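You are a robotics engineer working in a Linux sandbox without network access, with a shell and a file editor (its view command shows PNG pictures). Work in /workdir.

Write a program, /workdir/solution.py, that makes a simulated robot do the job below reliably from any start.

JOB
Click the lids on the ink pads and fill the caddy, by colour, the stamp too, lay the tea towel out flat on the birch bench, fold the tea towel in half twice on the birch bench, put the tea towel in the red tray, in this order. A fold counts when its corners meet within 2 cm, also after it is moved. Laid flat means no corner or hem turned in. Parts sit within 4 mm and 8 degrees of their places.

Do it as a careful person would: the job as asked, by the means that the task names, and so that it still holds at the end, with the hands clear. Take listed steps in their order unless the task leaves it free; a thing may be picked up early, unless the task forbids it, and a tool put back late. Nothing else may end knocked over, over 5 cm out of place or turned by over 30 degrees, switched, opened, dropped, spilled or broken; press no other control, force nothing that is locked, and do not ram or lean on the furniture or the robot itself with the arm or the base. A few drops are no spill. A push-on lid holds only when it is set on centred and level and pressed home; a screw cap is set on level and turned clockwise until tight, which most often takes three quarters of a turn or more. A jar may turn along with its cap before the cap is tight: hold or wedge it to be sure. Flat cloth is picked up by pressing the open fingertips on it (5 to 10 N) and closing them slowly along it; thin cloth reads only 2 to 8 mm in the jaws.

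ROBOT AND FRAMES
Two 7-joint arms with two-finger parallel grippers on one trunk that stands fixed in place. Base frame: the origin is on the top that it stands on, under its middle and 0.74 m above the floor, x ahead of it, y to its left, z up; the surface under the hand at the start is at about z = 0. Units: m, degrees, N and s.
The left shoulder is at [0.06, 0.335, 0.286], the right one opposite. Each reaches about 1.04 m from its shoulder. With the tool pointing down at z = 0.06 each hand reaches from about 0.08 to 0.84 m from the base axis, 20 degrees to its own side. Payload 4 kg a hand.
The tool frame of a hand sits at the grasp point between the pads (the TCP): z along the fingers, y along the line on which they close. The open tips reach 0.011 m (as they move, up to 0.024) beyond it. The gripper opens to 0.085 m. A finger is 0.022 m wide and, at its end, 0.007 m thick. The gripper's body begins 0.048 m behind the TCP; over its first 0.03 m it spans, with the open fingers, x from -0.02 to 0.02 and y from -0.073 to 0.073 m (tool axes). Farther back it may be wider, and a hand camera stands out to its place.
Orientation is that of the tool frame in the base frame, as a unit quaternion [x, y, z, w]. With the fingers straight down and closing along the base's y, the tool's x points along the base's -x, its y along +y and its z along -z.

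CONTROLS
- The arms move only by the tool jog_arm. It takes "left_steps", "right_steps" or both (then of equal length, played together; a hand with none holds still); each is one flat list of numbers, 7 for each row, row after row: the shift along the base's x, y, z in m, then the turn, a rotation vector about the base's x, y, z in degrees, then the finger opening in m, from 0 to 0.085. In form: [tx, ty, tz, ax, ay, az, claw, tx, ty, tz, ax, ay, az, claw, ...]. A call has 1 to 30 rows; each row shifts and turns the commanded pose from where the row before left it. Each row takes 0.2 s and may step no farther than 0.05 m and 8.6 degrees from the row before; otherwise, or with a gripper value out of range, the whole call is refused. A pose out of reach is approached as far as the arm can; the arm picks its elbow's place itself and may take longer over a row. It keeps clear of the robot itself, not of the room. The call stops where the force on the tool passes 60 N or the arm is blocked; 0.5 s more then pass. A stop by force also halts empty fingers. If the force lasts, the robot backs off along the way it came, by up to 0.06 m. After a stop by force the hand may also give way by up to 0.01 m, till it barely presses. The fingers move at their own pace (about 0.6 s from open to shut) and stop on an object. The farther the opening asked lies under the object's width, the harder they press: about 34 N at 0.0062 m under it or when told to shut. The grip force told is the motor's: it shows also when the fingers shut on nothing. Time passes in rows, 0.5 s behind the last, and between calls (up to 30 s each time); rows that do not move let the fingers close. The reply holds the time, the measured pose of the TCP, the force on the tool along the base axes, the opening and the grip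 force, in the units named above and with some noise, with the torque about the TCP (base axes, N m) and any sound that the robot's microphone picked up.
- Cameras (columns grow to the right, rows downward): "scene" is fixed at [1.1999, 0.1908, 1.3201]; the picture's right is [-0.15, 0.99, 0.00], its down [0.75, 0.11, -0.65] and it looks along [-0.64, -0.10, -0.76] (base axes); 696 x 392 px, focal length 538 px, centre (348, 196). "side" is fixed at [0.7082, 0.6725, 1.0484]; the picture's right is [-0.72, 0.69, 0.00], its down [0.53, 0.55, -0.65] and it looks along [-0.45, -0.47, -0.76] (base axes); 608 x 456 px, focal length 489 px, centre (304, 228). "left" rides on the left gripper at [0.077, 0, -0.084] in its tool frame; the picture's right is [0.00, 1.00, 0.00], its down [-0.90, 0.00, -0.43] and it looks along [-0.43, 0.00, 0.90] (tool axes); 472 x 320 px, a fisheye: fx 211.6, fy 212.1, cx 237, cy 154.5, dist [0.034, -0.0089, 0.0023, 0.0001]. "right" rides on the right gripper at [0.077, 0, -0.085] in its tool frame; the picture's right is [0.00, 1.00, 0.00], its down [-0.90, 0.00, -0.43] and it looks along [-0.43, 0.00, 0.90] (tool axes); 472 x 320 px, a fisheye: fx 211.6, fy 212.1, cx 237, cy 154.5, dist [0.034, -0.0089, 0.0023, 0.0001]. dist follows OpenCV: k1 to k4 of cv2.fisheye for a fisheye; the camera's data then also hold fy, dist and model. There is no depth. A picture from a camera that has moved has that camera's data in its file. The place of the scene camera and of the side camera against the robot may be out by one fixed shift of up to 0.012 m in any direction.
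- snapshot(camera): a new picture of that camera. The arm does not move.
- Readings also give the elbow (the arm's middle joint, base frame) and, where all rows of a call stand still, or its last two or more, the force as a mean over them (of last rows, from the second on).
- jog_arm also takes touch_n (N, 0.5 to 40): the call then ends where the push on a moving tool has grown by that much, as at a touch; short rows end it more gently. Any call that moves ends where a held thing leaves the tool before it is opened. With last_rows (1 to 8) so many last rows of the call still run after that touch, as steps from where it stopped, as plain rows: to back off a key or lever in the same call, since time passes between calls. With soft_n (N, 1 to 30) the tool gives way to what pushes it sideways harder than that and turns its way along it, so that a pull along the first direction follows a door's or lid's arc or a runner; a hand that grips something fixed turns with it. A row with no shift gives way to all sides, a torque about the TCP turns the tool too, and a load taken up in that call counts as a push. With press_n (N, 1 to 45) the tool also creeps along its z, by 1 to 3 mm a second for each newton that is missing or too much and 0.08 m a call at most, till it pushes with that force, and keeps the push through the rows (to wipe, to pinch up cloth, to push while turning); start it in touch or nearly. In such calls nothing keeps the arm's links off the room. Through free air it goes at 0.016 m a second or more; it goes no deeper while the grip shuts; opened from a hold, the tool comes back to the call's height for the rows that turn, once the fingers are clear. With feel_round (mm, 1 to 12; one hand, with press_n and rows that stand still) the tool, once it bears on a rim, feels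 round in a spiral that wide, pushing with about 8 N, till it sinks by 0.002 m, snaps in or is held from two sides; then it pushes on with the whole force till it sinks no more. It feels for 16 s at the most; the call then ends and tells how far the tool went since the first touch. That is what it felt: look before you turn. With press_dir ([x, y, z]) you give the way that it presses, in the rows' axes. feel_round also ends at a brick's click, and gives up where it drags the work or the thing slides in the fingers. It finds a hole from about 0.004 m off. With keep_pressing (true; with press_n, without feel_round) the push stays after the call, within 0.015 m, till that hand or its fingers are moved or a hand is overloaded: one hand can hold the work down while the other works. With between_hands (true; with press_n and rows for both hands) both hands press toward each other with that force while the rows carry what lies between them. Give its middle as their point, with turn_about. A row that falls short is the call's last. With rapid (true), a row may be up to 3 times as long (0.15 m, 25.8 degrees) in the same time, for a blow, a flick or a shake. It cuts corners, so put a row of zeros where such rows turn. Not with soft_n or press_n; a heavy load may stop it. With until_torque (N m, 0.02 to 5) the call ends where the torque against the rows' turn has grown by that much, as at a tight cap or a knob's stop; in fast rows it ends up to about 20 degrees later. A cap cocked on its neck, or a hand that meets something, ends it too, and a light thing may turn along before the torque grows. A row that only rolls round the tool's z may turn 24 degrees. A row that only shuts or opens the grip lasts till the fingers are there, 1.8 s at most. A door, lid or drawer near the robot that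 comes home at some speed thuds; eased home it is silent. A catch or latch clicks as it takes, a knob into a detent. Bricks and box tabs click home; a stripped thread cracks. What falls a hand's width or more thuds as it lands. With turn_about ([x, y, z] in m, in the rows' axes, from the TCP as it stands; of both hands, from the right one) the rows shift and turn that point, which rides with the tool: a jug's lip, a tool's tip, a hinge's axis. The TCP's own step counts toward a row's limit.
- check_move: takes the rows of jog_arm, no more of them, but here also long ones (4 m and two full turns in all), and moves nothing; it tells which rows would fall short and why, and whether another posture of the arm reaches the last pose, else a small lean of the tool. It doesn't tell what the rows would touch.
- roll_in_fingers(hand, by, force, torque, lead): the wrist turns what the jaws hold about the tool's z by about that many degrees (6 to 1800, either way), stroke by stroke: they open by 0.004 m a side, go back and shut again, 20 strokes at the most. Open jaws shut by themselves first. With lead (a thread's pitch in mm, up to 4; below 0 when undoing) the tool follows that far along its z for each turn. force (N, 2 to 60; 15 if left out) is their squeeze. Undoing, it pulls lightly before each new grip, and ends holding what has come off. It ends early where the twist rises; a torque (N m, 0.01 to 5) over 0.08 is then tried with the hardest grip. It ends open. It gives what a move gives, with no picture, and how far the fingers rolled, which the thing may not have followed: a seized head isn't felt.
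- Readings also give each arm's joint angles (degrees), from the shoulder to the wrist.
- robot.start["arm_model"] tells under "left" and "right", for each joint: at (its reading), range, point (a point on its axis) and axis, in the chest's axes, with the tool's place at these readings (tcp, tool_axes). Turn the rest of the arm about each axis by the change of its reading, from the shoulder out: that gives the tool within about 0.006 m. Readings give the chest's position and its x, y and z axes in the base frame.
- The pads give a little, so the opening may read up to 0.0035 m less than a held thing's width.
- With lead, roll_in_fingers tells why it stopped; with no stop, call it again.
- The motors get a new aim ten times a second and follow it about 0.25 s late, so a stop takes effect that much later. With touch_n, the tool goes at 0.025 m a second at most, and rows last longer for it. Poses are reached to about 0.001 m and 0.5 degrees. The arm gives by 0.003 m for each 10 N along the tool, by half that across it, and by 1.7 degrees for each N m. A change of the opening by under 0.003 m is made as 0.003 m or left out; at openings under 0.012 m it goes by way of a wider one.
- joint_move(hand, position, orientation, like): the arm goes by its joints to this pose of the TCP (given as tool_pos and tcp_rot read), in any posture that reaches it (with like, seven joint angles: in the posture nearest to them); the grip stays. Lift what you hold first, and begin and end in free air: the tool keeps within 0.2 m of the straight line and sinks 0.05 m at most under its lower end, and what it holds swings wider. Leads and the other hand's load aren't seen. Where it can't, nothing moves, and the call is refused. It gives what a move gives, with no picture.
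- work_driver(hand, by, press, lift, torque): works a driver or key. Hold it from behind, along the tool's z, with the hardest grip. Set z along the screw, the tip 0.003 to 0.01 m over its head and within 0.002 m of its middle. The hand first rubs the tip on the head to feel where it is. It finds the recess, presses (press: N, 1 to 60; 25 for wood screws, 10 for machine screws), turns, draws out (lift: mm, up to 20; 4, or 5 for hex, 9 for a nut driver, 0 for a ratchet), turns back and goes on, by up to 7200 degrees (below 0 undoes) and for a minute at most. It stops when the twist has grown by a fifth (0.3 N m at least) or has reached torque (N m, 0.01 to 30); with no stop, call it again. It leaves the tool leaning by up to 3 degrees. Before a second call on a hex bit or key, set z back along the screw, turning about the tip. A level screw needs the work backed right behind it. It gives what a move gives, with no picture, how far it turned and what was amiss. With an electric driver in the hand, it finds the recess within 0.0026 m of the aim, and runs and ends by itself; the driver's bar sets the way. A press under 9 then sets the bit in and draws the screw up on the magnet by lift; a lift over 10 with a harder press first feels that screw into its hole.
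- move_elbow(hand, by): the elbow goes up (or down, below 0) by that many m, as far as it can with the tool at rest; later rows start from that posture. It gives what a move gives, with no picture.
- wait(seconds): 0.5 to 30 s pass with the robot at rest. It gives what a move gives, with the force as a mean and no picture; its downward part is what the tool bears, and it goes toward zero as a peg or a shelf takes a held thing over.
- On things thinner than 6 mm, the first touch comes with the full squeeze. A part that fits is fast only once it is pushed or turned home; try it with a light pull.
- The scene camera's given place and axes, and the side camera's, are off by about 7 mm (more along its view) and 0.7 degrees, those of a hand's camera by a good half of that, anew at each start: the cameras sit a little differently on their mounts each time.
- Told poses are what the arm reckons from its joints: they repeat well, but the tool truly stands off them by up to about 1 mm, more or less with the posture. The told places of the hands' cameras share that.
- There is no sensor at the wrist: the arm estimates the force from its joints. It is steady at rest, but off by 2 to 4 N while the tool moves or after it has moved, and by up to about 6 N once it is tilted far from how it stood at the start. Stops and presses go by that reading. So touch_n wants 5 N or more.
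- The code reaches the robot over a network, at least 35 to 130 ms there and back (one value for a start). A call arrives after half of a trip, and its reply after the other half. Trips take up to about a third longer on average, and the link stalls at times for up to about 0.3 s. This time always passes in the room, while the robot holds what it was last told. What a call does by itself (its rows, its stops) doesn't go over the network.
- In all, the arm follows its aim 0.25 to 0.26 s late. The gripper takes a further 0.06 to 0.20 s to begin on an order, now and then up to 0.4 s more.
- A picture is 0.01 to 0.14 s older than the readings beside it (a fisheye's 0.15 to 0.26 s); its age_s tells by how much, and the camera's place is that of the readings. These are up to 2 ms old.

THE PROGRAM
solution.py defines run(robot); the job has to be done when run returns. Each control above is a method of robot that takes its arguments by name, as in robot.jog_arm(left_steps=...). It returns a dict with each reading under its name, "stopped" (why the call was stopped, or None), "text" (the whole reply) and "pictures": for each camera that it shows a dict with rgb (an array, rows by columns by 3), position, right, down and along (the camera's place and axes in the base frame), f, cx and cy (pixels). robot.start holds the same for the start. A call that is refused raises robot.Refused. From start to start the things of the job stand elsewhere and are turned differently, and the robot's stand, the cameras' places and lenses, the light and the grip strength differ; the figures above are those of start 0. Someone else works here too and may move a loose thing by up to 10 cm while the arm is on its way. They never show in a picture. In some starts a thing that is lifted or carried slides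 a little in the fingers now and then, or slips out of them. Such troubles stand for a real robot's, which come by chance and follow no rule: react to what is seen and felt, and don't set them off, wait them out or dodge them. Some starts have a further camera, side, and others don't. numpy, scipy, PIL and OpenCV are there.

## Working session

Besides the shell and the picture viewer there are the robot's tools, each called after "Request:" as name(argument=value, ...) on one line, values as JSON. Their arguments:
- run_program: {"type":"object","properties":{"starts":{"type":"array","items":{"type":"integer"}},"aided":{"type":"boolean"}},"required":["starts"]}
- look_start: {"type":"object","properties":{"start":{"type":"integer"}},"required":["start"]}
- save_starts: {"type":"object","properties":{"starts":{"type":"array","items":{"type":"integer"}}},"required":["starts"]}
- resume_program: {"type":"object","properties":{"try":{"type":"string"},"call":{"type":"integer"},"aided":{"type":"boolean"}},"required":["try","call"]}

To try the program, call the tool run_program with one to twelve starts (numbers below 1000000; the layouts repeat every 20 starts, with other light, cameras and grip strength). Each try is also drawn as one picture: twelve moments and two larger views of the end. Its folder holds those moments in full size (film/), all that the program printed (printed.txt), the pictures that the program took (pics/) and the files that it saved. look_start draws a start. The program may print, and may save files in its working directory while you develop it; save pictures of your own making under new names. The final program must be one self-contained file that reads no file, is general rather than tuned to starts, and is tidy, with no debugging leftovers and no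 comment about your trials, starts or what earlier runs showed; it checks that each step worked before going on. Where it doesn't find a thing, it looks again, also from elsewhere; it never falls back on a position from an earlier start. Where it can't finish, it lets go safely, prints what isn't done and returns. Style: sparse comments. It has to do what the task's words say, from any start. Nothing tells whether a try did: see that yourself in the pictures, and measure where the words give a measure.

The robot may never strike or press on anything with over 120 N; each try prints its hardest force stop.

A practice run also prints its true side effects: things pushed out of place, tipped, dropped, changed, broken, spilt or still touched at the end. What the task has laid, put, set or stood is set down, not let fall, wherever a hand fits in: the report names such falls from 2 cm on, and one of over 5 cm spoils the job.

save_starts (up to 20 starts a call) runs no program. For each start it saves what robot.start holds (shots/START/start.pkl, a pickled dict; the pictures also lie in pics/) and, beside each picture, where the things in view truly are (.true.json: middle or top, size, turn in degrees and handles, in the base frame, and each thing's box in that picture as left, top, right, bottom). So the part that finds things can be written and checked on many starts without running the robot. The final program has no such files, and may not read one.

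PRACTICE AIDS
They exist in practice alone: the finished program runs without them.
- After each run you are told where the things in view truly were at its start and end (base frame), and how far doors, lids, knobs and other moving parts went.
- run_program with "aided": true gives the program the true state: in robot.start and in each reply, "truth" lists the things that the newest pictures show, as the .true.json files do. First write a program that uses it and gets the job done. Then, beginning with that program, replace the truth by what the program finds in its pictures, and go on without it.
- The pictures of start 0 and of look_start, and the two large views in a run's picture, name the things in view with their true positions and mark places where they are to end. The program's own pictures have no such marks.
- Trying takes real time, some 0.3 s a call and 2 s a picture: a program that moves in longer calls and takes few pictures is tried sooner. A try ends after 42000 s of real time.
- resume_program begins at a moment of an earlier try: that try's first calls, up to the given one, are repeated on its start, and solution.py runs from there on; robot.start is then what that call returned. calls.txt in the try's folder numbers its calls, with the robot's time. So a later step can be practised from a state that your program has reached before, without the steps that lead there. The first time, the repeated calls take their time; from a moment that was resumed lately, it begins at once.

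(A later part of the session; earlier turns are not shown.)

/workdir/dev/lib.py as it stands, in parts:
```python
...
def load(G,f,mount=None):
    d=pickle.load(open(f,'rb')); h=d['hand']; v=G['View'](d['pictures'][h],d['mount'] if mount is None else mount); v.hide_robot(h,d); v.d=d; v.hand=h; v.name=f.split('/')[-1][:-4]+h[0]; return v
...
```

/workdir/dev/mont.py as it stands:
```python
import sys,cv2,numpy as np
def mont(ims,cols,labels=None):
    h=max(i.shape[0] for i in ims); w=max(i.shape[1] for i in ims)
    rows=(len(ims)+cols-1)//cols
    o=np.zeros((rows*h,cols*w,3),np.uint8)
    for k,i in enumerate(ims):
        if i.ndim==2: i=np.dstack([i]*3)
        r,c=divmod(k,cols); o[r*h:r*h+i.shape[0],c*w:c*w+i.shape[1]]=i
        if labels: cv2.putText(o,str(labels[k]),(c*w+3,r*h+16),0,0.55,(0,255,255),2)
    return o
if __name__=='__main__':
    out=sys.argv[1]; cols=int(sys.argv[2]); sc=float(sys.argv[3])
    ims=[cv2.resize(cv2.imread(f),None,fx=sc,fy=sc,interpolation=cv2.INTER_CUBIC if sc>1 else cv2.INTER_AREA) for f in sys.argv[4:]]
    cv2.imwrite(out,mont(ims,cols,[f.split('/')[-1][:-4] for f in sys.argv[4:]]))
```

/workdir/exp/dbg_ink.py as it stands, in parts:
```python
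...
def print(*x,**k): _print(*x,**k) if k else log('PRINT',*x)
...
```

```bash
cd /workdir && cat src/d_ink.py
```

```text
# ---------------------------------------------------------------- lids, pads and stamp

LID_SEAT = 0.02             # a lid's rim above the foot of its pad
CARRY_HEIGHT = 0.064        # of the lowest point, clear of the stamp
GRIPS = {"lid": (0.037, 0.0025), "pad": (0.036, 0.007), "capped": (0.037, 0.013), "stamp": (0.025, 0.025)}

# The camera ahead of and inward of the board's middle, its height, yaw and lean.
STATIONS = [(-0.12, 0.0, 0.27, 25, 20), (-0.03, 0.09, 0.28, 80, 5), (0.08, -0.04, 0.28, 80, 15), (-0.02, -0.09, 0.26, 30, 0)]


class InkJob:
    def __init__(self, arms, bench):
        if bench.board is None:
            raise Trouble("the ink board is not in sight")
        self.arms, self.bench = arms, bench
        self.hand = "left" if bench.board.centre[1] > 0 else "right"
        self.parts, self.wells, self.filled = [], [], set()
        self.surveys = 0
        self.held = None

    # Looking

    def pictures(self, hand, stations):
        views = []
        self.arms.claw[hand] = OPEN
        for ahead, inward, height, yaw, lean in stations:
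            xy = self.bench.board.centre + [ahead, -SIDE[self.hand] * inward]
            self.arms.go({hand: [lens_pose(xy, height, down(SIDE[hand] * yaw, lean))]}, settle=1)
            views.append(self.arms.look(hand))
        return views

    def calibrate(self):
        """Find how each hand camera sits on its mount, from several views of the parts."""
        tours = {OTHER[self.hand]: [(-0.065, 0.1, 0.3, 0, 10), (-0.015, 0.04, 0.23, 90, 30),
                                    (0.065, 0.09, 0.24, 180, 5), (0.005, 0.12, 0.21, 225, -10), (0.0, 0.22, 0.28, 180, 20)],
                 self.hand: [(-0.055, 0.1, 0.24, 90, -5), (0.075, 0.0, 0.25, 190, -5),
                             (0.035, -0.04, 0.22, 45, 20), (-0.055, 0.0, 0.34, 20, 10), *STATIONS[::-1]]}
        for hand, stations in tours.items():
            self.bench.park(OTHER[hand])
            views, wood = self.pictures(hand, stations), self.bench.wood[hand]
            mount = rough_mount(views, wood, self.bench.board.centre)
            self.bench.see_board(hand, max(views, key=lambda v: v.pos[2]))
            found = find_parts(views, wood, self.bench.board)
            level = [p for p in found if p.kind != "well" and self.bench.board.depth(p.xy) > 0.007]
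            level += self.wells_among(found)
            for part in level:
                part.pose[2:] = CADDY_TOP if part.kind == "well" else BOARD_TOP, 0, 0
            self.arms.mount[hand] = fit(views, level, 2, (3, 2), mount) if len(level) > 4 else mount
        self.wells = self.wells_among(found)

    def wells_among(self, parts):
        wells = [p for p in parts if p.kind == "well" and self.bench.board.margins(p.xy).max() > 0
                 and self.bench.board.depth(p.xy) > -0.13 and abs(p.foot[2] - CADDY_TOP) < 0.012]
        return list({w.colour: w for w in reversed(wells)}.values())

    def find_wells(self):
        middle = np.mean([w.xy for w in self.wells] or [self.bench.board.centre], axis=0)
        ahead, inward = (middle - self.bench.board.centre) * [1, -SIDE[self.hand]]
        for height in (0.24, 0.28, 0.21):
            views = self.pictures(self.hand, [(ahead + 0.04, inward + s, height, 25, 25) for s in (-0.04, 0.04)])
            wells = self.wells_among(find_parts(views, self.bench.wood[self.hand], self.bench.board))
            if len(wells) < len(COLOURS):
                continue
            plan = Plan(views[0], np.mean([w.xy for w in wells], axis=0), 0.1, CADDY_TOP, 0.001)
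            radius = np.hypot(*(np.indices((51, 51)) - 25))
            outer, inner = np.abs(radius - 21.5) < 1.5, np.abs(radius - 16.5) < 1.5
            rims = cv2.filter2D(np.log(plan.rgb.mean(-1) + 10), -1, outer / outer.sum() - inner / inner.sum())
            rims[grown(~plan.clear, 25)] = 0
            apart = np.min([np.linalg.norm(plan.xy - w.xy, axis=-1) for w in wells], axis=0)
            rims[(apart < 0.045) | (Box(np.array([w.xy for w in wells])).depth(plan.xy) < -0.02)] = 0
            wells.append(Part("well", "plain", at(plan.xy.reshape(-1, 2)[np.argmax(rims)], CADDY_TOP)))
            for well in wells:
                well.pose[2] = CADDY_TOP
            fit(views, wells, 2)
            if wells[-1].score > 0.4:
                self.wells = wells
                self.bench.caddy = Box(np.array([w.xy for w in wells]))
                return
        raise Trouble("the caddy's five wells were not found")

    def survey(self):
        """Find all loose parts anew, each time from somewhere a little else."""
        self.surveys += 1
        dx, dy = min(0.01 * self.surveys, 0.07) * heading(137.0 * self.surveys)
        views = self.pictures(self.hand, [(x + dx, y + dy, z, yaw, lean) for x, y, z, yaw, lean in STATIONS])
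        if self.surveys > 1:
            self.follow_caddy(find_parts(views, self.bench.wood[self.hand], self.bench.board))
        found = find_parts(views, self.bench.wood[self.hand], self.bench.board, self.wells)
        self.filled |= {p.colour for p in found if p.sunk}
        self.parts = [p for p in found if p.kind != "well"
                      and all(norm(p.xy - w.xy) > 0.015 for w in self.wells if w.colour in self.filled)]
        for colour in COLOURS:
            own = [p for p in self.parts if p.colour == colour]
            if colour in self.filled or sorted(p.kind for p in own) not in (["lid", "pad"], ["capped"]):
                for part in own[:3]:
                    self.inspect(part)
        self.filled -= {p.colour for p in self.parts if p.kind != "lid" and p.score > 0.55}

    def follow_caddy(self, parts):
        """The caddy is loose: move the wells to where their colours now show in the same pattern."""
        old, fits = np.array([complex(*w.xy) for w in self.wells]), []
        for trio in map(list, itertools.combinations(range(len(COLOURS)), 3)):
            seen = [[complex(*p.xy) for p in parts if p.colour == self.wells[k].colour] for k in trio]
            pattern = old - old[trio].mean()
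            for new in itertools.product(*seen):
                places = np.mean(new) + pattern * np.exp(1j * np.angle(np.vdot(pattern[trio], new)))
                fits += [places] * int(np.abs(places[trio] - new).max() < 0.002)
        if fits and np.abs(np.median(fits, axis=0) - old).max() > 0.003:
            for well, place in zip(self.wells, np.median(fits, axis=0)):
                well.pose[:2] = place.real, place.imag
            self.bench.caddy = Box(np.array([w.xy for w in self.wells]))

    def inspect(self, part):
        """Tell a doubtful part by its height, from two slanting views."""
        ahead, inward = (part.xy - self.bench.board.centre) * [1, -SIDE[self.hand]]
        views = self.pictures(self.hand, [(ahead - 0.03, inward + s, 0.225, 0, 15) for s in (-0.14, 0.16)])
        found = find_parts(views, self.bench.wood[self.hand], self.bench.board, self.wells)
        self.parts.remove(part)
        self.parts += [p for p in found if p.colour == part.colour and norm(p.xy - part.xy) < 0.02
                       and p.kind != "well" and not p.sunk]

    def on_edge(self, part):
        return -0.021 < self.bench.board.depth(part.xy) < 0.007

    def the(self, kind, colour):
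        return next((p for p in self.parts if (p.kind, p.colour) == (kind, colour)), None)

    def check(self, part, rotation):
        """Hover beside the part and take its place once more."""
        z = CARRY_HEIGHT + (TIP if self.held is None else -rotation.apply(self.held[1])[2])
        lens, sight = rotation.apply(LENS), rotation.apply([-0.25, 0.0, 1.0])
        aside = lens + sight * (part.foot[2] + part.height - z - lens[2]) / sight[2]
        self.travel(at(part.xy - aside[:2], z), rotation)
        view, before = self.arms.look(self.hand), part.xy.copy()
        fit([view], [part], 2, (7, 4, 2))
        top = view.project(part.place(np.array([[[x, y, part.height] for x in (-0.01, 0, 0.01) for y in (-0.01, 0, 0.01)]])))
        tinted = part.colour == "plain" or sample(paints(view.rgb, self.bench.wood[self.hand])[part.colour], top).mean() > 0.1
        if part.score < (0.27 if tinted and part.kind != "well" else 0.55) or norm(part.xy - before) > 0.007:
            raise Trouble(f"the {part.colour} {part.kind} is not where it was")
        return view

    # Handling

    def travel(self, position, rotation):
        """In an arc, since a leaning hand dips as it turns."""
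        start = self.arms.aim[self.hand][0]
        above = [(at(p, max(p[2], CARRY_HEIGHT + 0.07)), r) for p, r in ((start, None), (position, rotation))]
        self.arms.go({self.hand: above + [(position, rotation)]}, settle=1)

    def room(self, xy, yaw, width, skip):
        """Free space round the open fingers."""
        frame = np.array([heading(yaw), heading(yaw + 90)])
        others = [(p.xy, 0.02) for p in self.parts if p not in skip]
        outside = all(norm(w.xy - xy) > 0.03 for w in self.wells)
        others += [(w.xy, 0.032 if outside else 0.02) for w in self.wells if norm(w.xy - xy) > 0.03]
        return min(norm(np.maximum(np.abs(frame @ (p - xy)) - [0.012, width / 2 + 0.018], 0)) - r for p, r in others)

    def best_turn(self, part, foot, lean, skip, along=None):
        """The handiest orientation with this lean for the part standing at foot, or None."""
        options = []
        for yaw in range(-180, 180, 10):
            rotation = down(yaw, lean)
            if reachable(self.hand, *tip_pose(foot, foot[2] + 0.01, rotation)):
                cost = abs(wrap(yaw - SIDE[self.hand] * 30)) / 90 - 400 * min(self.room(foot[:2], yaw, GRIPS[part.kind][0], skip), 0.01)
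                options.append((cost + (0 if along is None else 3 * abs(heading(yaw) @ along)), yaw))
        return down(min(options)[1], lean) if options else None

    def turns(self, part, foot, skip=()):
        board = self.bench.board
        along = board.axes[np.argmax(board.margins(part.xy))] if self.on_edge(part) else None
        for lean in (0, 10, 20, 28):
            take = self.best_turn(part, part.foot, lean, [part], along)
            give = self.best_turn(part, foot, lean, [part, *skip])
            if take is not None and give is not None:
                return take, give
        raise Trouble(f"the {part.colour} {part.kind} is out of reach")

    def pick(self, part, rotation):
        arms, hand = self.arms, self.hand
        width, height = GRIPS[part.kind]
        arms.claw[hand] = width + 0.016
        self.check(part, rotation)
        ground = BOARD_TOP if self.on_edge(part) else part.foot[2]
        foot = at(part.place(UP * (height + 0.005)), ground)
        position, _ = tip_pose(foot, ground + height - 0.001 + 0.011 * norm(rotation.apply(UP)[:2]), rotation)
        arms.follow({hand: [(at(position, arms.aim[hand][0][2]), rotation), (position + UP * 0.025, None)]}, settle=1)
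        if arms.move(hand, position, rotation, touch_n=9, speed=0.025)["stopped"] or norm(arms.pos(hand) - position) > 0.003:
            raise Trouble(f"the fingers did not get round the {part.colour} {part.kind}")
        arms.grip(hand, width - 0.009, hold=1)
        if abs(arms.gap(hand) - width + 0.001) > 0.004:
            arms.grip(hand, width + 0.016)
            raise Trouble(f"the {part.colour} {part.kind} is not in the fingers")
        offset = arms.rot(hand).inv().apply(foot - arms.pos(hand)) * [1, 0, 1]
        self.held = part, offset
        arms.shift(hand, UP * (CARRY_HEIGHT - ground), speed=0.15)
        self.still_held()

    def still_held(self):
        part = self.held[0]
        if self.arms.gap(self.hand) < GRIPS[part.kind][0] - 0.006:
            self.held = None
            raise Trouble(f"the {part.colour} {part.kind} slipped out of the fingers")

    def held_foot(self):
        return self.arms.pos(self.hand) + self.arms.rot(self.hand).apply(self.held[1])

    def check_hold(self, view):
        self.still_held()
        part = Part(self.held[0].kind, self.held[0].colour, self.held_foot())
        fit([view], [part], 2, (9, 5, 3))
        if norm(part.foot - self.held_foot()) > (0.003 if part.score > 0.62 else 0.006):
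            raise Trouble(f"the {part.colour} {part.kind} slid in the fingers")

    def lower(self, foot, rotation, slow):
        """Bring the held part down on foot, the last stretch by touch; tells how far above it stopped."""
        arms, hand = self.arms, self.hand
        position = foot - rotation.apply(self.held[1])
        if norm((position - arms.pos(hand))[:2]) > 0.07 or (rotation * arms.rot(hand).inv()).magnitude() > 0.3:
            self.travel(at(position, arms.aim[hand][0][2]), rotation)
        arms.move(hand, at(position, arms.aim[hand][0][2]), rotation, speed=0.12)
        arms.move(hand, position + UP * slow, rotation, speed=0.1, settle=1)
        self.still_held()
        arms.move(hand, position - UP * 0.0015, rotation, touch_n=7, speed=0.01)
        return self.held_foot()[2] - foot[2]

    def press(self, force, rows=4, **options):
        still = [np.r_[np.zeros(6), self.arms.claw[self.hand]]] * rows
        return self.arms.rows({self.hand: still}, press_n=force, press_dir=[0, 0, -1], **options)

    def rise(self):
        position = self.arms.aim[self.hand][0]
        self.arms.move(self.hand, at(position, max(position[2], CARRY_HEIGHT + TIP)), speed=0.15)

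    def let_go(self):
        arms, hand = self.arms, self.hand
        if arms.force(hand)[2] > 6:
            arms.shift(hand, UP * 0.0003 * (arms.force(hand)[2] - 3))
        arms.grip(hand, GRIPS[self.held[0].kind][0] + 0.012)
        self.held = None
        self.rise()

    def free_spot(self, part):
        board = self.bench.board
        spots = board.centre + np.dstack(np.meshgrid(*[np.arange(-0.3, 0.3, 0.005)] * 2)).reshape(-1, 2)
        depth = board.depth(spots)
        room = np.min([np.linalg.norm(spots - p.xy, axis=1) for p in self.parts if p is not part]
                      + [np.linalg.norm(spots - w.xy, axis=1) - 0.02 for w in self.wells], axis=0)
        merit = np.minimum(room, 0.065) - 0.05 * np.linalg.norm(spots - part.xy, axis=1) - 0.01 * (depth < 0)
        merit -= (depth > -0.035) & (depth < 0.022) | (depth < -0.05) | (spots[:, 0] > board.corners()[:, 0].max())
        merit -= np.linalg.norm(spots - SHOULDER[self.hand][:2], axis=1) < 0.28
        best = np.argmax(merit)
        return at(spots[best], BOARD_TOP * (depth[best] > 0))

    def set_level(self, part):
        spot = self.free_spot(part)
        take, give = self.turns(part, spot)
        self.pick(part, take)
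        self.lower(spot, give, 0.016)
        self.let_go()
        part.pose[:] = *spot, 0, 0

    def put_down(self):
        if self.held is not None:
            part, spot = self.held[0], self.free_spot(self.held[0])
            lean = norm(yaw_and_tilt(self.arms.aim[self.hand][1])[1])
            try:
                self.arms.shift(self.hand, UP * max(0.0, CARRY_HEIGHT - self.held_foot()[2]))
                turn = self.best_turn(part, spot, lean, [part])
                self.lower(spot, self.arms.aim[self.hand][1] if turn is None else turn, 0.02)
                self.let_go()
            except Trouble:
                self.held = None
        self.rise()

    def cap(self, lid, pad):
        arms, hand = self.arms, self.hand
        take, give = self.turns(lid, pad.foot + UP * LID_SEAT, [pad])
        self.pick(lid, take)
        self.check_hold(self.check(pad, give))
        seat, snaps = pad.foot + UP * LID_SEAT, arms.snaps
        if self.lower(seat, give, 0.012) > 0.005:
            self.press(12, feel_round=4)
        if self.held_foot()[2] - seat[2] > 0.005:
            raise Trouble(f"the {lid.colour} lid did not go over its pad")
        if arms.snaps == snaps:
            self.press(20)
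        self.let_go()
        self.parts.remove(lid)
        for force in (30, 45):
            if arms.snaps == snaps:
                arms.claw[hand] = 0.008
                top = tip_pose(seat, seat[2] + lid.height + 0.004, give)
                arms.move(hand, top[0] + UP * 0.02, give)
                arms.move(hand, *top, speed=0.04)
                self.press(force, rows=8)
                self.rise()

    def stow(self, part, well):
        floor = well.foot - UP * WELL_DEPTH
        take, give = self.turns(part, floor)
        self.pick(part, take)
        self.check_hold(self.check(well, give))
        floor = well.foot - UP * WELL_DEPTH
        if self.lower(floor, give, WELL_DEPTH + 0.005) > 0.003:
            self.press(9, feel_round=4)
        if self.held_foot()[2] - floor[2] > 0.003:
            raise Trouble(f"the {part.colour} {part.kind} did not go into its well")
        self.let_go()
        self.parts.remove(part)
        self.filled.add(well.colour)

    # The job

    def next_steps(self):
        tilted = [(self.set_level, p) for p in self.parts if p is self.the(p.kind, p.colour)
                  and p.colour not in self.filled and (self.on_edge(p) or norm(p.tilt) > 8)]
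        pairs = [(self.the("lid", c), self.the("pad", c)) for c in COLOURS if c not in self.filled]
        lids = [(self.cap, lid, pad) for lid, pad in pairs if lid and pad]
        loose = [(self.the("stamp" if w.colour == "plain" else "capped", w.colour), w) for w in self.wells]
        return tilted or lids or [(self.stow, p, w) for p, w in loose if p and w.colour not in self.filled]

    def run(self):
        for _ in range(16):
            self.survey()
            if len(self.filled) == len(self.wells):
                return
            try:
                for step, *things in self.next_steps():
                    step(*things)
            except Trouble as trouble:
                print(f"Trying again: {trouble}.")
                self.put_down()
        raise Trouble("wells still empty: " + ", ".join(w.colour for w in self.wells if w.colour not in self.filled))
```

```bash
cd /workdir && cat exp/dbg_ink.py; grep -n "" runs/060_start42/log.txt | grep -v STATE | cut -c1-260 | sed -n 8,60p
```

```text
_print=print
def print(*x,**k): _print(*x,**k) if k else log('PRINT',*x)
def _near(a,xy,names=('round ink pad','ink pad lid','star stamp')):
    return [(t['name'][-3:],(np.round((np.array(t['centre'])[:2]-xy[:2])*1000,1)).tolist(),t['foot_top_z'],t['tilt']) for t in a.now.get('truth',[]) if t['name'] in names and norm(np.array(t['centre'])[:2]-xy[:2])<0.02]
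def _wrap(cls,name,after):
    f=getattr(cls,name)
    def g(self,*x,**k):
        r=None
        try: r=f(self,*x,**k); return r
        finally: after(self,r,*x)
    setattr(cls,name,g)
_fit=fit; _LAST=[]
def fit(views,parts,*x):
    r=_fit(views,parts,*x); _LAST.append(parts[0]); del _LAST[:-5]; return r
_wrap(InkJob,'calibrate',lambda s,r:log('mount',{h:np.round(m,4).tolist() for h,m in s.arms.mount.items()},'board',s.bench.board.centre,s.bench.board.half,'edge',s.bench.edge,'tray',s.bench.tray and (s.bench.tray.centre,s.bench.tray.half),s.bench.wood))
_wrap(InkJob,'find_wells',lambda s,r:log('wells',[(w.colour[0],np.round(w.xy*1000,1).tolist(),round(w.score,2)) for w in s.wells]))
_wrap(InkJob,'survey',lambda s,r:log('SURVEY',_C[0],s.arms.now['clock'],' '.join('%s.%s%s:%.2f'%(p.colour[0],p.kind,'*'*int(s.on_edge(p)),p.score) for p in s.parts),''.join(c[0] for c in s.filled)))
_wrap(InkJob,'inspect',lambda s,r,p:log('INSPECT',p.colour,p.kind,[(q.kind,round(q.score,2)) for q in s.parts if norm(q.xy-p.xy)<0.02]))
_wrap(InkJob,'check',lambda s,r,p,rot:log(' check',p.colour,p.kind,'%.2f'%p.score,_near(s.arms,p.xy)))
_wrap(InkJob,'check_hold',lambda s,r,v:s.held and log('  hold %.2f'%_LAST[-1].score,np.round((_LAST[-1].xy-s.held_foot()[:2])*1000,1),_near(s.arms,s.held_foot())[:1]))
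_wrap(InkJob,'lower',lambda s,r,f,*x:s.held and log('  lower',np.round((s.held_foot()-f)*1000,1),s.arms.force(s.hand),s.arms.gap(s.hand)))
_wrap(InkJob,'press',lambda s,r,f,*x:log('  press',f,s.held_foot() if s.held else s.arms.pos(s.hand),s.arms.force(s.hand)))
9:SURVEY 58 125.2 o.lid*:0.90 p.stamp:0.81 b.pad:0.81 r.pad:0.80 o.pad*:0.76 b.lid:0.75 r.lid:0.74 g.lid:0.76 g.pad*:0.60 
10: check orange lid 0.83 [('lid', [-0.5, 0.2], [0.006, 0.022], 0)]
11: elbow 66 r 0.092 [ 0.28 -0.58  0.54] [ 0.29 -0.42  0.63] 2.4
12:  lower [ 0.8 -0.4 -0.1] [0.  0.2 5.6] 0.0363
13: check orange pad 0.90 [('pad', [-0.1, 4.4], [-0.001, 0.037], 14)]
14:  lower [0.6 0.2 5.6] [ 1.  -0.2  1.1] 0.036
15: check green pad 0.71 [('pad', [-0.6, -0.2], [0.006, 0.035], 0)]
16:  lower [-0.2 -0.1  0.1] [1.5 0.1 3.4] 0.0357
17:SURVEY 103 201.4 g.lid:0.86 p.stamp:0.80 b.lid:0.80 b.pad:0.80 r.pad:0.79 o.pad:0.78 r.lid:0.76 o.lid:0.76 g.pad:0.65 
18: check red lid 0.69 [('lid', [-0.9, -0.6], [0.006, 0.022], 0)]
19: check red pad 0.91 [('pad', [-1.0, -0.4], [0.006, 0.035], 0)]
20:  hold 0.81 [0.3 1.4] [('lid', [-0.4, 0.7], [0.064, 0.08], 0)]
21:  lower [ 0.3 -0.1  4.1] [ 0.6 -0.6  0. ] 0.0363
22:   !! 115 223.1 jog_arm ['heard: snap']
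23:  press 20 [ 0.3535 -0.387   0.0256] [-1.8  0.4 18.3]
24:   miss 116 right [-0.0, -0.0, -4.0] [1.1 0.1 6.8]
25: check green lid 0.77 [('lid', [-0.6, -0.2], [0.006, 0.022], 0)]
26: check green pad 0.62 [('pad', [-1.6, 0.1], [0.006, 0.035], 0)]
27:  hold 0.73 [1.1 0.8] [('lid', [0.0, 0.7], [0.064, 0.08], 1)]
28:  lower [0.7 0.9 4.4] [ 0.2 -1.2  1.3] 0.0363
29:  press 20 [ 0.5018 -0.3304  0.0266] [-2.  -0.8 19.5]
30:   miss 131 right [-0.0, -0.0, -5.0] [ 1.2 -1.1  9.5]
31:   miss 132 right [-0.0, -0.0, -5.0] [ 0.7 -0.9  1.3]
32:   miss 133 right [-2.0, -0.0, -4.0] [ 1.5 -0.1  0.4]
33:   miss 134 right [-2.0, -0.0, -5.0] [2.  0.2 0.3]
34:   !! 136 252.3 jog_arm ['heard: snap']
35:  press 30 [ 0.5017 -0.3302  0.0652] [-5.5  0.7 29.6]
36:   miss 137 right [-2.0, -0.0, -15.0] [ 1.1  0.8 -0.1]
37: check blue lid 0.89 [('lid', [-1.0, -0.4], [0.006, 0.022], 0)]
38: check blue pad 0.85 [('pad', [-1.7, 0.0], [0.006, 0.035], 0)]
39:  hold 0.61 [ 1.4 -0.1] [('lid', [-0.2, -0.6], [0.064, 0.08], 1)]
40:  lower [-0.8 -0.   3.3] [ 1.8  0.5 -0.6] 0.0363
41:  press 20 [ 0.4015 -0.2589  0.0266] [-1.9 -1.4 20.8]
42:   miss 150 right [0.0, 0.0, -5.0] [ 1.3 -0.8  8.7]
43:   miss 151 right [0.0, 0.0, -5.0] [ 1.4 -0.6  0.8]
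44:   !! 155 279.8 jog_arm ['heard: snap']
45:  press 30 [ 0.4029 -0.2575  0.0645] [-1.1  0.1 29.6]
46:   !! 156 280.7 jog_arm ['stopped in row 1 (right hand): the held thing left the tool; the commanded pose is now the measured one']
47: check orange lid 0.75 [('lid', [-0.3, 0.3], [0.006, 0.022], 0)]
48:   !! 163 292.6 jog_arm ['stopped in row 5 (right hand): the held thing left the tool; the commanded pose is now the measured one']
49: check orange pad 0.00 [('pad', [0.7, 0.7], [0.006, 0.035], 0)]
50:PRINT Trying again: the orange pad is not where it was.
51:SURVEY 176 308.5 p.stamp:0.78 r.capped:0.75 g.capped:0.74 b.capped:0.74 o.pad:0.71 o.lid:0.52 
52: check orange lid 0.75 [('lid', [-0.8, -1.4], [0.006, 0.022], 180)]
53:  lower [-0.1  0.3  1.8] [-0.8  0.7  6.3] 0.0363
54: elbow 199 r 0.048 [ 0.34 -0.29  0.6 ] [ 0.27 -0.4   0.64] 2.3
55: elbow 203 r 0.189 [ 0.38 -0.53  0.48] [ 0.27 -0.34  0.65] 3.1
56:INSPECT orange capped [('capped', 0.73)]
57:INSPECT orange pad [('pad', 0.67)]
58:SURVEY 208 373.1 p.stamp:0.80 b.capped:0.72 g.capped:0.67 p.stamp:0.45 o.capped:0.73 o.pad:0.67 
59: check blue capped 0.91 [('pad', [-0.4, -0.2], [0.006, 0.035], 0), ('lid', [-0.4, -0.2], [0.026, 0.042], 0)]
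60: check blue well 0.98 []
61:  hold 0.76 [0.5 0.9] [('pad', [-0.0, 0.5], [0.064, 0.093], 0)]
```

```bash
cd /workdir && grep -n "" runs/060_start44/log.txt | grep -v STATE | cut -c1-260 | sed -n 8,70p; cat src/b_sight.py
```

```text
9:  lower [-0.2  0.   0.1] [-0.9  0.   2.2] 0.036
10:SURVEY 67 109.9 r.lid:0.91 b.pad:0.89 b.lid:0.88 g.lid:0.88 r.pad:0.84 p.stamp:0.84 o.pad:0.76 o.lid:0.73 g.pad:0.71 
11: check red lid 0.82 [('lid', [-0.4, -0.3], [0.006, 0.022], 0)]
12: check red pad 0.88 [('pad', [-0.7, -0.8], [0.006, 0.035], 0)]
13:  hold 0.74 [0.2 0.9] [('lid', [-0.7, 0.1], [0.064, 0.08], 0)]
14:  lower [ 0.3 -0.5  1.1] [-0.6 -0.5  6.5] 0.0363
15:  press 20 [ 0.3536 -0.4371  0.0266] [-2.6  0.3 19.7]
16:   miss 80 right [0.0, 0.0, -5.0] [-1.  -1.3  6.3]
17:   !! 85 138.9 jog_arm ['heard: snap']
18:  press 30 [ 0.3541 -0.4372  0.065 ] [-4.4  0.8 30.7]
19:   !! 86 139.7 jog_arm ['stopped in row 1 (right hand): the held thing left the tool; the commanded pose is now the measured one']
20: check green lid 0.73 [('lid', [0.1, -0.6], [0.006, 0.022], 0)]
21: check green pad 0.69 [('pad', [-0.3, -0.5], [0.006, 0.035], 0)]
22:  hold 0.96 [ 0.6 -0. ] [('lid', [-0.6, -0.3], [0.063, 0.08], 0)]
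23:  lower [ 1.6 -0.6  1.1] [-1.9  0.5  6. ] 0.0363
24:   !! 98 156.5 jog_arm ['heard: snap']
25:  press 20 [ 0.5087 -0.3568  0.0251] [-4.8  1.3 20.6]
26:   miss 99 right [0.0, 0.0, -5.0] [-0.2  0.   8.6]
27:   miss 100 right [0.0, 0.0, -5.0] [ 0.3  0.3 -0.4]
28:   miss 101 right [-1.0, -1.0, -5.0] [-1.  -0.3 -1.6]
29:   miss 102 right [-2.0, 0.0, -5.0] [-1.1 -0.1  1.2]
30: check blue lid 0.90 [('lid', [-0.8, -1.1], [0.006, 0.022], 0)]
31: check blue pad 0.88 [('pad', [-0.5, -1.0], [0.006, 0.035], 0)]
32:  hold 0.69 [1.  0.3] [('lid', [-0.1, -0.3], [0.064, 0.08], 0)]
33:  lower [ 0.2 -0.4  1.4] [-1.3  1.2  2.5] 0.0363
34:  press 20 [ 0.4194 -0.2926  0.0266] [-3.3  1.6 19. ]
35:   miss 114 right [0.0, -0.0, -4.0] [-1.4  0.9  7.9]
36:   miss 115 right [0.0, -0.0, -4.0] [-0.7  0.9  0.5]
37:   !! 119 185.3 jog_arm ['heard: snap']
38:  press 30 [ 0.4203 -0.2912  0.065 ] [-5.3  0.2 28.7]
39:   miss 120 right [-2.0, -0.0, -11.0] [-1.2 -1.  -0.6]
40: check orange lid 0.55 [('lid', [-0.1, -1.4], [0.006, 0.022], 0)]
41: check orange pad 0.71 [('pad', [-0.8, -1.1], [0.006, 0.035], 0)]
42:  hold 0.42 [1.1 1. ] [('lid', [0.9, -0.6], [0.064, 0.08], 0)]
43:  lower [ 0.9 -0.1  3.9] [-1.3 -0.2 -0.1] 0.036
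44:   !! 132 205.2 jog_arm ['heard: snap']
45:  press 20 [ 0.3538 -0.2917  0.025 ] [-2.5 -1.2 17.3]
46:   miss 133 right [0.0, -0.0, -4.0] [-1.7 -0.8  5.5]
47:SURVEY 143 218.3 b.capped:0.85 p.stamp:0.84 r.capped:0.81 g.capped:0.78 o.capped:0.69 
48: elbow 146 r 0.044 [ 0.37 -0.16  0.51] [ 0.37 -0.24  0.55] 1.9
49: check green capped 0.84 [('pad', [-0.2, -0.0], [0.006, 0.035], 0), ('lid', [-0.2, -0.0], [0.026, 0.042], 0)]
50: check green well 0.96 []
51:  hold 0.66 [0.4 0.4] [('pad', [-0.4, 0.0], [0.064, 0.092], 0)]
52:  lower [-0.7 -0.2  0.4] [-0.9  0.1 -1.3] 0.036
53: check red capped 0.61 [('pad', [0.1, -0.3], [0.006, 0.035], 0), ('lid', [0.1, -0.3], [0.026, 0.042], 0)]
54: check red well 0.93 []
55:  hold 0.76 [0.4 0.4] [('pad', [-0.1, -0.4], [0.063, 0.092], 1)]
56:  lower [-0.3 -0.4  0. ] [-1.5 -0.3  3.6] 0.0363
57: check orange capped 0.42 [('pad', [0.1, -1.0], [0.006, 0.035], 0), ('lid', [0.1, -1.0], [0.026, 0.042], 0)]
58: check orange well 0.96 []
59:  hold 0.66 [1.3 0.4] [('pad', [-0.5, -0.7], [0.064, 0.093], 1)]
60:  lower [ 0.7 -0.7 -0.3] [-1.8  1.1  4.4] 0.036
61: check blue capped 0.91 [('pad', [-0.2, -1.1], [0.006, 0.035], 0), ('lid', [-0.2, -1.1], [0.026, 0.042], 0)]
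62:   !! 192 302.3 jog_arm ['heard: thud', 'stopped in row 7 (right hand): the held thing left the tool; the commanded pose is now the measured one']
63: check blue well 0.97 []
64:PRINT Trying again: the blue capped slipped out of the fingers.
65:SURVEY 202 311.8 p.stamp:0.72 gro
66: check plain stamp 0.86 [('amp', [-1.0, -0.3], [0.006, 0.056], 0)]
67:   !! 209 326.4 jog_arm ['stopped in row 10 (right hand): the held thing left the tool; the commanded pose is now the measured one']
68: check plain well 0.91 []
69:PRINT Trying again: the plain stamp slipped out of the fingers.
70:INSPECT blue pad []
71:SURVEY 223 343.2  gro


# ---------------------------------------------------------------- seeing the round parts

COLOURS = ("red", "green", "blue", "orange")
BOARD_TOP = 0.006
CADDY_TOP = 0.02
WELL_DEPTH = 0.008
SHAPES = {  # radius and height of each ring, mm
    "pad": [(18, 0), (18, 19.5), (14.5, 20), (14.5, 25.5), (11.5, 28.5)],
    "lid": [(18.1, 0), (18.3, 12.5), (16, 13.8), (9, 15.2), (2, 16)],
    "capped": [(18, 0), (18.3, 32.5), (16, 33.8), (9, 35.2), (2, 36)],
    "stamp": [(18, 0), (18, 13), (8, 16), (8, 28), (12.1, 36), (12.1, 46), (8, 50)],
    "well": [(19.1, 0)],
}


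def chroma(rgb, blur=0.8):
    """Log ratios red/green and green/blue."""
    return -np.diff(np.log(cv2.GaussianBlur(rgb, (0, 0), blur) + 4.0), axis=-1)


def sample(image, pixels):
    pixels = np.float32(pixels)
    return cv2.remap(np.float32(image), pixels[..., 0], pixels[..., 1], cv2.INTER_LINEAR)


def disc(radius):
    return cv2.getStructuringElement(cv2.MORPH_ELLIPSE, (2 * radius + 1,) * 2)


def opened(mask, radius):
    return cv2.morphologyEx(np.uint8(mask), cv2.MORPH_OPEN, disc(radius)) > 0


def closed(mask, radius):
    return cv2.morphologyEx(np.uint8(mask), cv2.MORPH_CLOSE, disc(radius)) > 0


def grown(mask, radius):
    return cv2.dilate(np.uint8(mask), disc(radius)) > 0


def outlines(mask):
    return [c[:, 0] for c in cv2.findContours(np.uint8(mask), cv2.RETR_EXTERNAL, cv2.CHAIN_APPROX_NONE)[0]]


def wood_tone(view):
    """The commonest chroma on the bench in front of the robot."""
    spots = np.dstack(np.meshgrid(np.arange(0.15, 0.5, 0.004), np.arange(-0.5, 0.5, 0.004), 0.0))
    pixels = view.project(spots)
    tones = sample(chroma(view.rgb, 1.5), pixels)[sample(view.clear, pixels) > 0.99]
    seeds = tones[::len(tones) // 200 + 1]
    near = np.linalg.norm(tones - seeds[:, None], axis=-1) < 0.045
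    return np.median(tones[near[np.argmax(near.sum(1))]], axis=0)


def paints(rgb, wood):
    a, b = np.moveaxis(chroma(rgb) - wood, -1, 0)
    red = (a > 0.2) & (b < 0.25 * a - 0.22)
    orange = ~red & ((a > 0.19 + 0.42 * np.maximum(b, 0)) | (a > 0.1) & (b > 0.2 + 0.8 * a))
    return {"red": red, "orange": orange,
            "green": (a < -0.42) & (b > -0.15),
            "blue": (a < -0.22) & (b < -0.45),
            "plain": ~red & ~orange & (a - 0.45 * b > 0.04),
            "yellow": (b > 0.2) & ~orange & (a > -0.42),
            "tray": (a > 0.1) & (a - b > 0.33) & (b < 0.1),
            "board": (a < -0.185) & (a > -0.4) & (b < -0.03) & (b > -0.33)}


class Part:
    """A turned thing; its pose is the middle of its foot and its tilt vector in radians."""

    def __init__(self, kind, colour, foot, tilt=(0.0, 0.0)):
        self.kind, self.colour = kind, colour
        self.pose = np.r_[foot, tilt].astype(float)
        self.rings = np.array(SHAPES[kind], float) / 1000
        self.height = self.rings[-1, 1]
        self.sunk = 0.0
        self.score = 0.0

    @property
    def foot(self):
        return self.pose[:3]

    @property
    def xy(self):
        return self.pose[:2]

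    @property
    def tilt(self):
        return np.degrees(at(self.pose[3:], 0.0))

    @property
    def middle(self):
        return self.place(UP * self.height / 2)

    def place(self, points):
        return self.foot + points @ cv2.Rodrigues(at(self.pose[3:], 0.0))[0].T

    def silhouette(self, view):
        """Own points that lie on the outline in this view, and their normals in the picture."""
        spokes = np.c_[heading(np.arange(0, 360, 10)).T, np.zeros(36)]
        points = np.concatenate([spokes * r + UP * z for r, z in self.rings if z >= self.sunk])
        eye = turned(-self.tilt).apply(view.pos - self.foot)
        levels = np.union1d(self.rings[:, 1], np.arange(0, self.height, 0.002))
        along = (levels - eye[2]) / (points[:, 2:] - eye[2])
        crossing = np.linalg.norm(eye[:2] + along[..., None] * (points[:, None, :2] - eye[:2]), axis=-1)
        points = points[np.all(crossing > np.interp(levels, *self.rings.T[::-1]) - 1e-4, axis=1)]
        pixels = view.project(self.place(points))
        tangent = view.project(self.place(points + 0.01 * np.cross(UP, points))) - pixels
        normals = tangent[:, ::-1] * [-1, 1]
        return points, normals / np.maximum(np.linalg.norm(normals, axis=1, keepdims=True), 1e-9)


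def edges_along(view, pixels, normals, span, shade=0.1):
    """Where the colour outside has half given way along the normals; which are found, and which in view."""
    steps = np.arange(span + 2, -span - 2.1, -0.5)
    spots = pixels[:, None] + normals[:, None] * steps[:, None]
    beside = normals[:, None, ::-1] * [-1, 1]
    colours = np.mean([sample(view.rgb, spots + k * beside) for k in (-1, 0, 1)], axis=0)
    colours = np.log(ndimage.gaussian_filter1d(colours, 1.0, axis=1, mode="nearest") + 10)
    change = colours - colours[:, :3].mean(1, keepdims=True)
    change -= (1 - shade) * change.mean(-1, keepdims=True)
    change = np.linalg.norm(change, axis=-1)
    level = 0.5 * np.minimum(change.max(1), 0.6)
    first = np.maximum(np.argmax(change > level[:, None], axis=1), 1)
    inner, outer = (change[np.arange(len(first)), first - k] for k in (0, 1))
    offset = steps[first] + 0.5 * (inner - level) / np.maximum(inner - outer, 1e-6)
    visible = np.all(sample(view.clear, spots) > 0.99, axis=1)
    return offset, visible & (level > 0.03) & (np.abs(offset) < span), visible


def solve(misfit, start, scale):
    """A few robust Gauss-Newton steps."""
    x = np.array(start, float)
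    for _ in range(3):
        r = misfit(x)
        slope = np.array([misfit(x + d) - r for d in np.eye(len(x)) * 1e-6]).T / 1e-6
        step, weight = 0 * x, np.ones(len(r))
        for _ in range(8):
            step = np.linalg.solve(slope.T * weight @ slope + np.eye(len(x)), -slope.T * weight @ r)
            weight = 1 / (1 + ((r + slope @ step) / scale) ** 2)
        x += step
    return x, misfit(x)


def fit(views, parts, free, spans=(5, 3, 2), mount=None):
    """Pull the parts' outlines onto the edges in the views; with a mount, correct that too."""
    for span in spans:
        marks, visible, poses = [], np.zeros(len(parts)), [p.pose.copy() for p in parts]
        for (i, part), view in itertools.product(enumerate(parts), views):
            points, normals = part.silhouette(view)
            pixels = view.project(part.place(points))
            shade = 1.0 if part.kind == "well" else 0.4 if part.sunk else 0.1
            offset, good, seen = edges_along(view, pixels, normals, span, shade)
            marks.append((i, view, points[good], normals[good], (pixels + normals * offset[:, None])[good]))
            visible[i] += seen.sum()

        def misfit(x):
            for k, part in enumerate(parts):
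                part.pose[:free] = x[k * free:(k + 1) * free]
            for view in views if mount is not None else ():
                view.remount(x[-6:])
            gaps = [np.sum((v.project(parts[k].place(p)) - q) * n, 1) for k, v, p, n, q in marks]
            return np.concatenate(gaps + [(p.pose - q) * [200, 200, 200, 4, 4] for p, q in zip(parts, poses)])

        start = np.concatenate([p.pose[:free] for p in parts] + ([] if mount is None else [mount]))
        x, rest = solve(misfit, start, 0.25 * span)
        mount = None if mount is None else x[-6:]
    owner = np.concatenate([np.full(len(m[2]), m[0]) for m in marks])
    for i, part in enumerate(parts):
        part.score = float(np.sum(np.exp(-(rest[:len(owner)][owner == i] / 0.9) ** 2)) / max(visible[i], 20))
    return mount


def blobs(view, wood, colours, sides):
    """Colour and middle pixel of each patch as large as an ink pad; in glare, orange shows only on the side."""
    found, masks = [], paints(view.rgb, wood)
    for colour in colours:
        for line in outlines(closed(opened(masks[colour], 1), 1)):
            hull = cv2.moments(cv2.convexHull(line))
            if hull["m00"] < 40 or not view.clear[line[:, 1], line[:, 0]].all() or line[:, 1].min() == 0:
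                continue
            middle = np.array([hull["m10"], hull["m01"]]) / hull["m00"]
            spot = view.on_plane(middle, 0.017)
            radius = 0.018 * view.f[0] / norm(spot - view.pos)
            if sample(masks["yellow"], middle + 2 * radius * heading(np.arange(0, 360, 10)).T[None]).mean() > 0.3:
                continue
            if 0.4 < hull["m00"] / (np.pi * radius ** 2) < 2.6 and cv2.contourArea(line) > 0.5 * hull["m00"]:
                found.append((colour, middle))
            elif sides and colour == "orange" and 0.5 < cv2.minEnclosingCircle(line)[1] / radius < 1.3:
                found.append((colour, view.project(spot + at(unit((spot - view.pos)[:2]) * 0.014, 0.003))))
    return found


def sightings(views, wood, colours, centre, apart, sides=False):
    """Patches near the centre, grouped across the views: colour, place, [(view, pixel)]."""
    groups = []
    for view in views:
        for colour, pixel in blobs(view, wood, colours, sides):
            spot = view.on_plane(pixel, 0.03 if colour == "plain" else 0.017)
            if norm(spot[:2] - centre) > 0.36:
                continue
            near = [g for g in groups if g[0] == colour and norm(g[1] - spot) < apart and g[2][-1][0] is not view]
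            if near:
                near[0][2].append((view, pixel))
            else:
                groups.append((colour, spot, [(view, pixel)]))
    return groups


def rough_mount(views, wood, centre):
    groups = [g for g in sightings(views, wood, COLOURS, centre, 0.025) if len(g[2]) > 2]
    if len(groups) < 4:
        raise Trouble("too few ink pads in view to check the camera")

    def misfit(x):
        for view in views:
            view.remount(x[-6:])
        gaps = [view.project(x[3 * k:3 * k + 3]) - pixel for k, g in enumerate(groups) for view, pixel in g[2]]
        return np.r_[np.ravel(gaps), x[-6:] * 100]

    return solve(misfit, np.r_[np.ravel([g[1] for g in groups]), np.zeros(6)], 1.0)[0][-6:]


def resting_poses(board, xy):
    """The foot heights and tilts that a part can have there: on the board, beside it or on its edge."""
    depth, across = float(board.depth(xy)), board.axes[np.argmin(board.margins(xy))]
    outward = across * np.sign((xy - board.centre) @ across)
    leaning = (0.005, np.radians(16.0) * np.cross(UP, at(outward, 0.0))[:2])
    return [(BOARD_TOP, (0, 0))] * (depth > -0.008) + [(0.0, (0, 0))] * (depth < -0.012) + [leaning] * (-0.026 < depth < 0.008)


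def find_parts(views, wood, board, wells=None):
    """Pads, lids and the stamp, and the wells that are empty."""
    found = []
    for well in wells or ():
        empty = Part("well", well.colour, well.foot)
        full = Part("stamp" if well.colour == "plain" else "capped", well.colour, well.foot - UP * WELL_DEPTH)
        full.sunk = WELL_DEPTH
        fit(views, [empty, full], 2, (3,))
        found.append(full if full.score > empty.score + 0.08 else empty)
        found[-1].score += 0.15
    for colour, spot, seen in sightings(views, wood, COLOURS + ("plain",), board.centre, 0.018, True):
        view, pixel = min(seen, key=lambda s: s[0].rays(s[1])[2])
        for kind in ["stamp"] if colour == "plain" else ["pad", "lid", "capped"] + ["well"] * (wells is None):
            half = SHAPES[kind][-1][1] / 2000
            poses = [(CADDY_TOP, (0, 0))] if kind == "well" else resting_poses(board, view.on_plane(pixel, half + 0.005)[:2])
            for (z, tilt), free in [(p, 2) for p in poses] + [(poses[0], 5)] * (kind != "well"):
                part = Part(kind, colour, np.zeros(3), tilt)
                part.pose[:3] = at(view.on_plane(pixel, z + half) - part.middle, z)
                fit(views, [part], 2, (5,))
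                fit(views, [part], free, (4, 3, 2)[free == 2:])
                part.score -= 0.2 * (free == 5)
                if norm(part.xy - spot[:2]) < 0.03 and -0.004 < part.foot[2] < 0.035:
                    found.append(part)
    parts = []
    for part in sorted(found, key=lambda p: -p.score):
        if part.score > 0.42 and all(norm(part.middle[:2] - p.middle[:2]) > 0.025 for p in parts):
            parts.append(part)
    return parts
```

```bash
cd /workdir && cat dev/lib.py; ls runs/060_start44/v*.pkl | tr '\n' ' ' | sed 's/runs.060_start44.//g'; python3 - <<'E'
import pickle,glob,cv2,numpy as np
I=[]
for d,cs in (('060_start44',(200,214,218)),('060_start42',(170,174,176))):
    fs=sorted(glob.glob(f'runs/{d}/v*.pkl'))
    for c in cs:
        f=min(fs,key=lambda f:abs(int(f[-8:-4])-c)); v=pickle.load(open(f,'rb')); I.append(v['pictures'][v['hand']]['rgb'][...,::-1])
    for t in v['truth']:
        if t.get('tilt',0)>5: print(d,t)
cv2.imwrite('tmp/a.png',np.vstack([np.hstack(I[:3]),np.hstack(I[3:])]))
E
```

```text
import sys,json,glob,pickle,cv2,numpy as np
sys.path.insert(0,'/workdir/dev')
from mont import mont
np.set_printoptions(precision=4,suppress=True,linewidth=200)
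def src(*fs):
    g={}
    exec(compile(''.join(open('/workdir/'+f).read() for f in fs),'src','exec'),g); return g
def pic(path):
    d=json.load(open(path[:-4]+'.json')); d['rgb']=cv2.imread(path)[...,::-1]; return d
def true(path): return json.load(open(path[:-4]+'.true.json'))['things']
def show(ims,cols,labels=None,scale=1,out='/workdir/tmp/a.png'):
    ims=[i.astype(np.uint8)*255 if i.dtype==bool else np.clip(i,0,255).astype(np.uint8) for i in ims]
    ims=[i[...,::-1] if i.ndim==3 else i for i in ims]
    if scale!=1: ims=[cv2.resize(i,None,fx=scale,fy=scale,interpolation=cv2.INTER_CUBIC if scale>1 else cv2.INTER_AREA) for i in ims]
    cv2.imwrite(out,mont(ims,cols,labels))
def load(G,f,mount=None):
    d=pickle.load(open(f,'rb')); h=d['hand']; v=G['View'](d['pictures'][h],d['mount'] if mount is None else mount); v.hide_robot(h,d); v.d=d; v.hand=h; v.name=f.split('/')[-1][:-4]+h[0]; return v
def views(G,run): return [load(G,f) for f in sorted(glob.glob(f'/workdir/runs/{run}/v*.pkl'))]
def edge(im,m,c):
    im=np.ascontiguousarray(np.clip(im,0,255).astype(np.uint8)); cv2.drawContours(im,cv2.findContours(m.astype(np.uint8),cv2.RETR_LIST,1)[0],-1,c); return im
def bench_of(G,run):
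    import re
    S=eval(re.search(r'^STATE (.*)',open(f'/workdir/runs/{run}/log.txt').read(),re.M)[1]); b=G['Bench'].__new__(G['Bench'])
    b.wood={h:np.array(m) for h,m in S['wood'].items()}; b.edge=S['edge']
    for k in('board','caddy','tray'): setattr(b,k,G['Box'](np.array(S[k])))
    return b
ALL=lambda:src(*sorted(f[9:] for f in glob.glob('/workdir/src/[a-f]_*.py')))
v0003.pkl v0004.pkl v0008.pkl v0010.pkl v0012.pkl v0014.pkl v0017.pkl v0020.pkl v0023.pkl v0025.pkl v0027.pkl v0029.pkl v0031.pkl v0033.pkl v0035.pkl v0037.pkl v0039.pkl v0041.pkl v0043.pkl v0045.pkl v0047.pkl v0049.pkl v0061.pkl v0063.pkl v0065.pkl v0067.pkl v0069.pkl v0075.pkl v0088.pkl v0094.pkl v0103.pkl v0109.pkl v0122.pkl v0128.pkl v0137.pkl v0139.pkl v0141.pkl v0143.pkl v0147.pkl v0154.pkl v0161.pkl v0167.pkl v0174.pkl v0180.pkl v0187.pkl v0193.pkl v0196.pkl v0198.pkl v0200.pkl v0202.pkl v0204.pkl v0210.pkl v0213.pkl v0215.pkl v0217.pkl v0219.pkl v0221.pkl v0223.pkl v0225.pkl v0227.pkl v0229.pkl v0231.pkl v0233.pkl v0235.pkl v0237.pkl v0239.pkl v0241.pkl v0243.pkl v0245.pkl v0247.pkl v0249.pkl v0251.pkl v0253.pkl v0255.pkl v0257.pkl v0259.pkl v0261.pkl v0263.pkl v0265.pkl v0267.pkl v0269.pkl v0271.pkl v0273.pkl v0275.pkl v0277.pkl v0279.pkl v0281.pkl v0283.pkl v0285.pkl v0287.pkl v0289.pkl v0291.pkl v0293.pkl v0295.pkl v0297.pkl v0299.pkl v0301.pkl v0303.pkl v0305.pkl v0307.pkl v0309.pkl v0311.pkl v0313.pkl v0315.pkl v0318.pkl v0323.pkl v0325.pkl v0327.pkl v0329.pkl 060_start44 {'name': 'round ink pad', 'centre': [0.454, -0.191, 0.018], 'size': [0.036, 0.036, 0.028], 'yaw': 65.0, 'tilt': 90, 'foot_top_z': [-0.007, 0.043]}
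060_start44 {'name': 'star stamp', 'centre': [0.376, -0.372, 0.022], 'size': [0.036, 0.036, 0.05], 'yaw': 109.0, 'tilt': 100, 'foot_top_z': [-0.005, 0.049]}
060_start44 {'name': 'ink pad lid', 'centre': [0.442, -0.185, 0.018], 'size': [0.037, 0.037, 0.016], 'yaw': -115.0, 'tilt': 90, 'foot_top_z': [-0.007, 0.044]}
060_start42 {'name': 'ink pad lid', 'centre': [0.514, -0.394, 0.014], 'size': [0.037, 0.037, 0.016], 'yaw': 129.0, 'tilt': 180, 'foot_top_z': [0.006, 0.022]}
```

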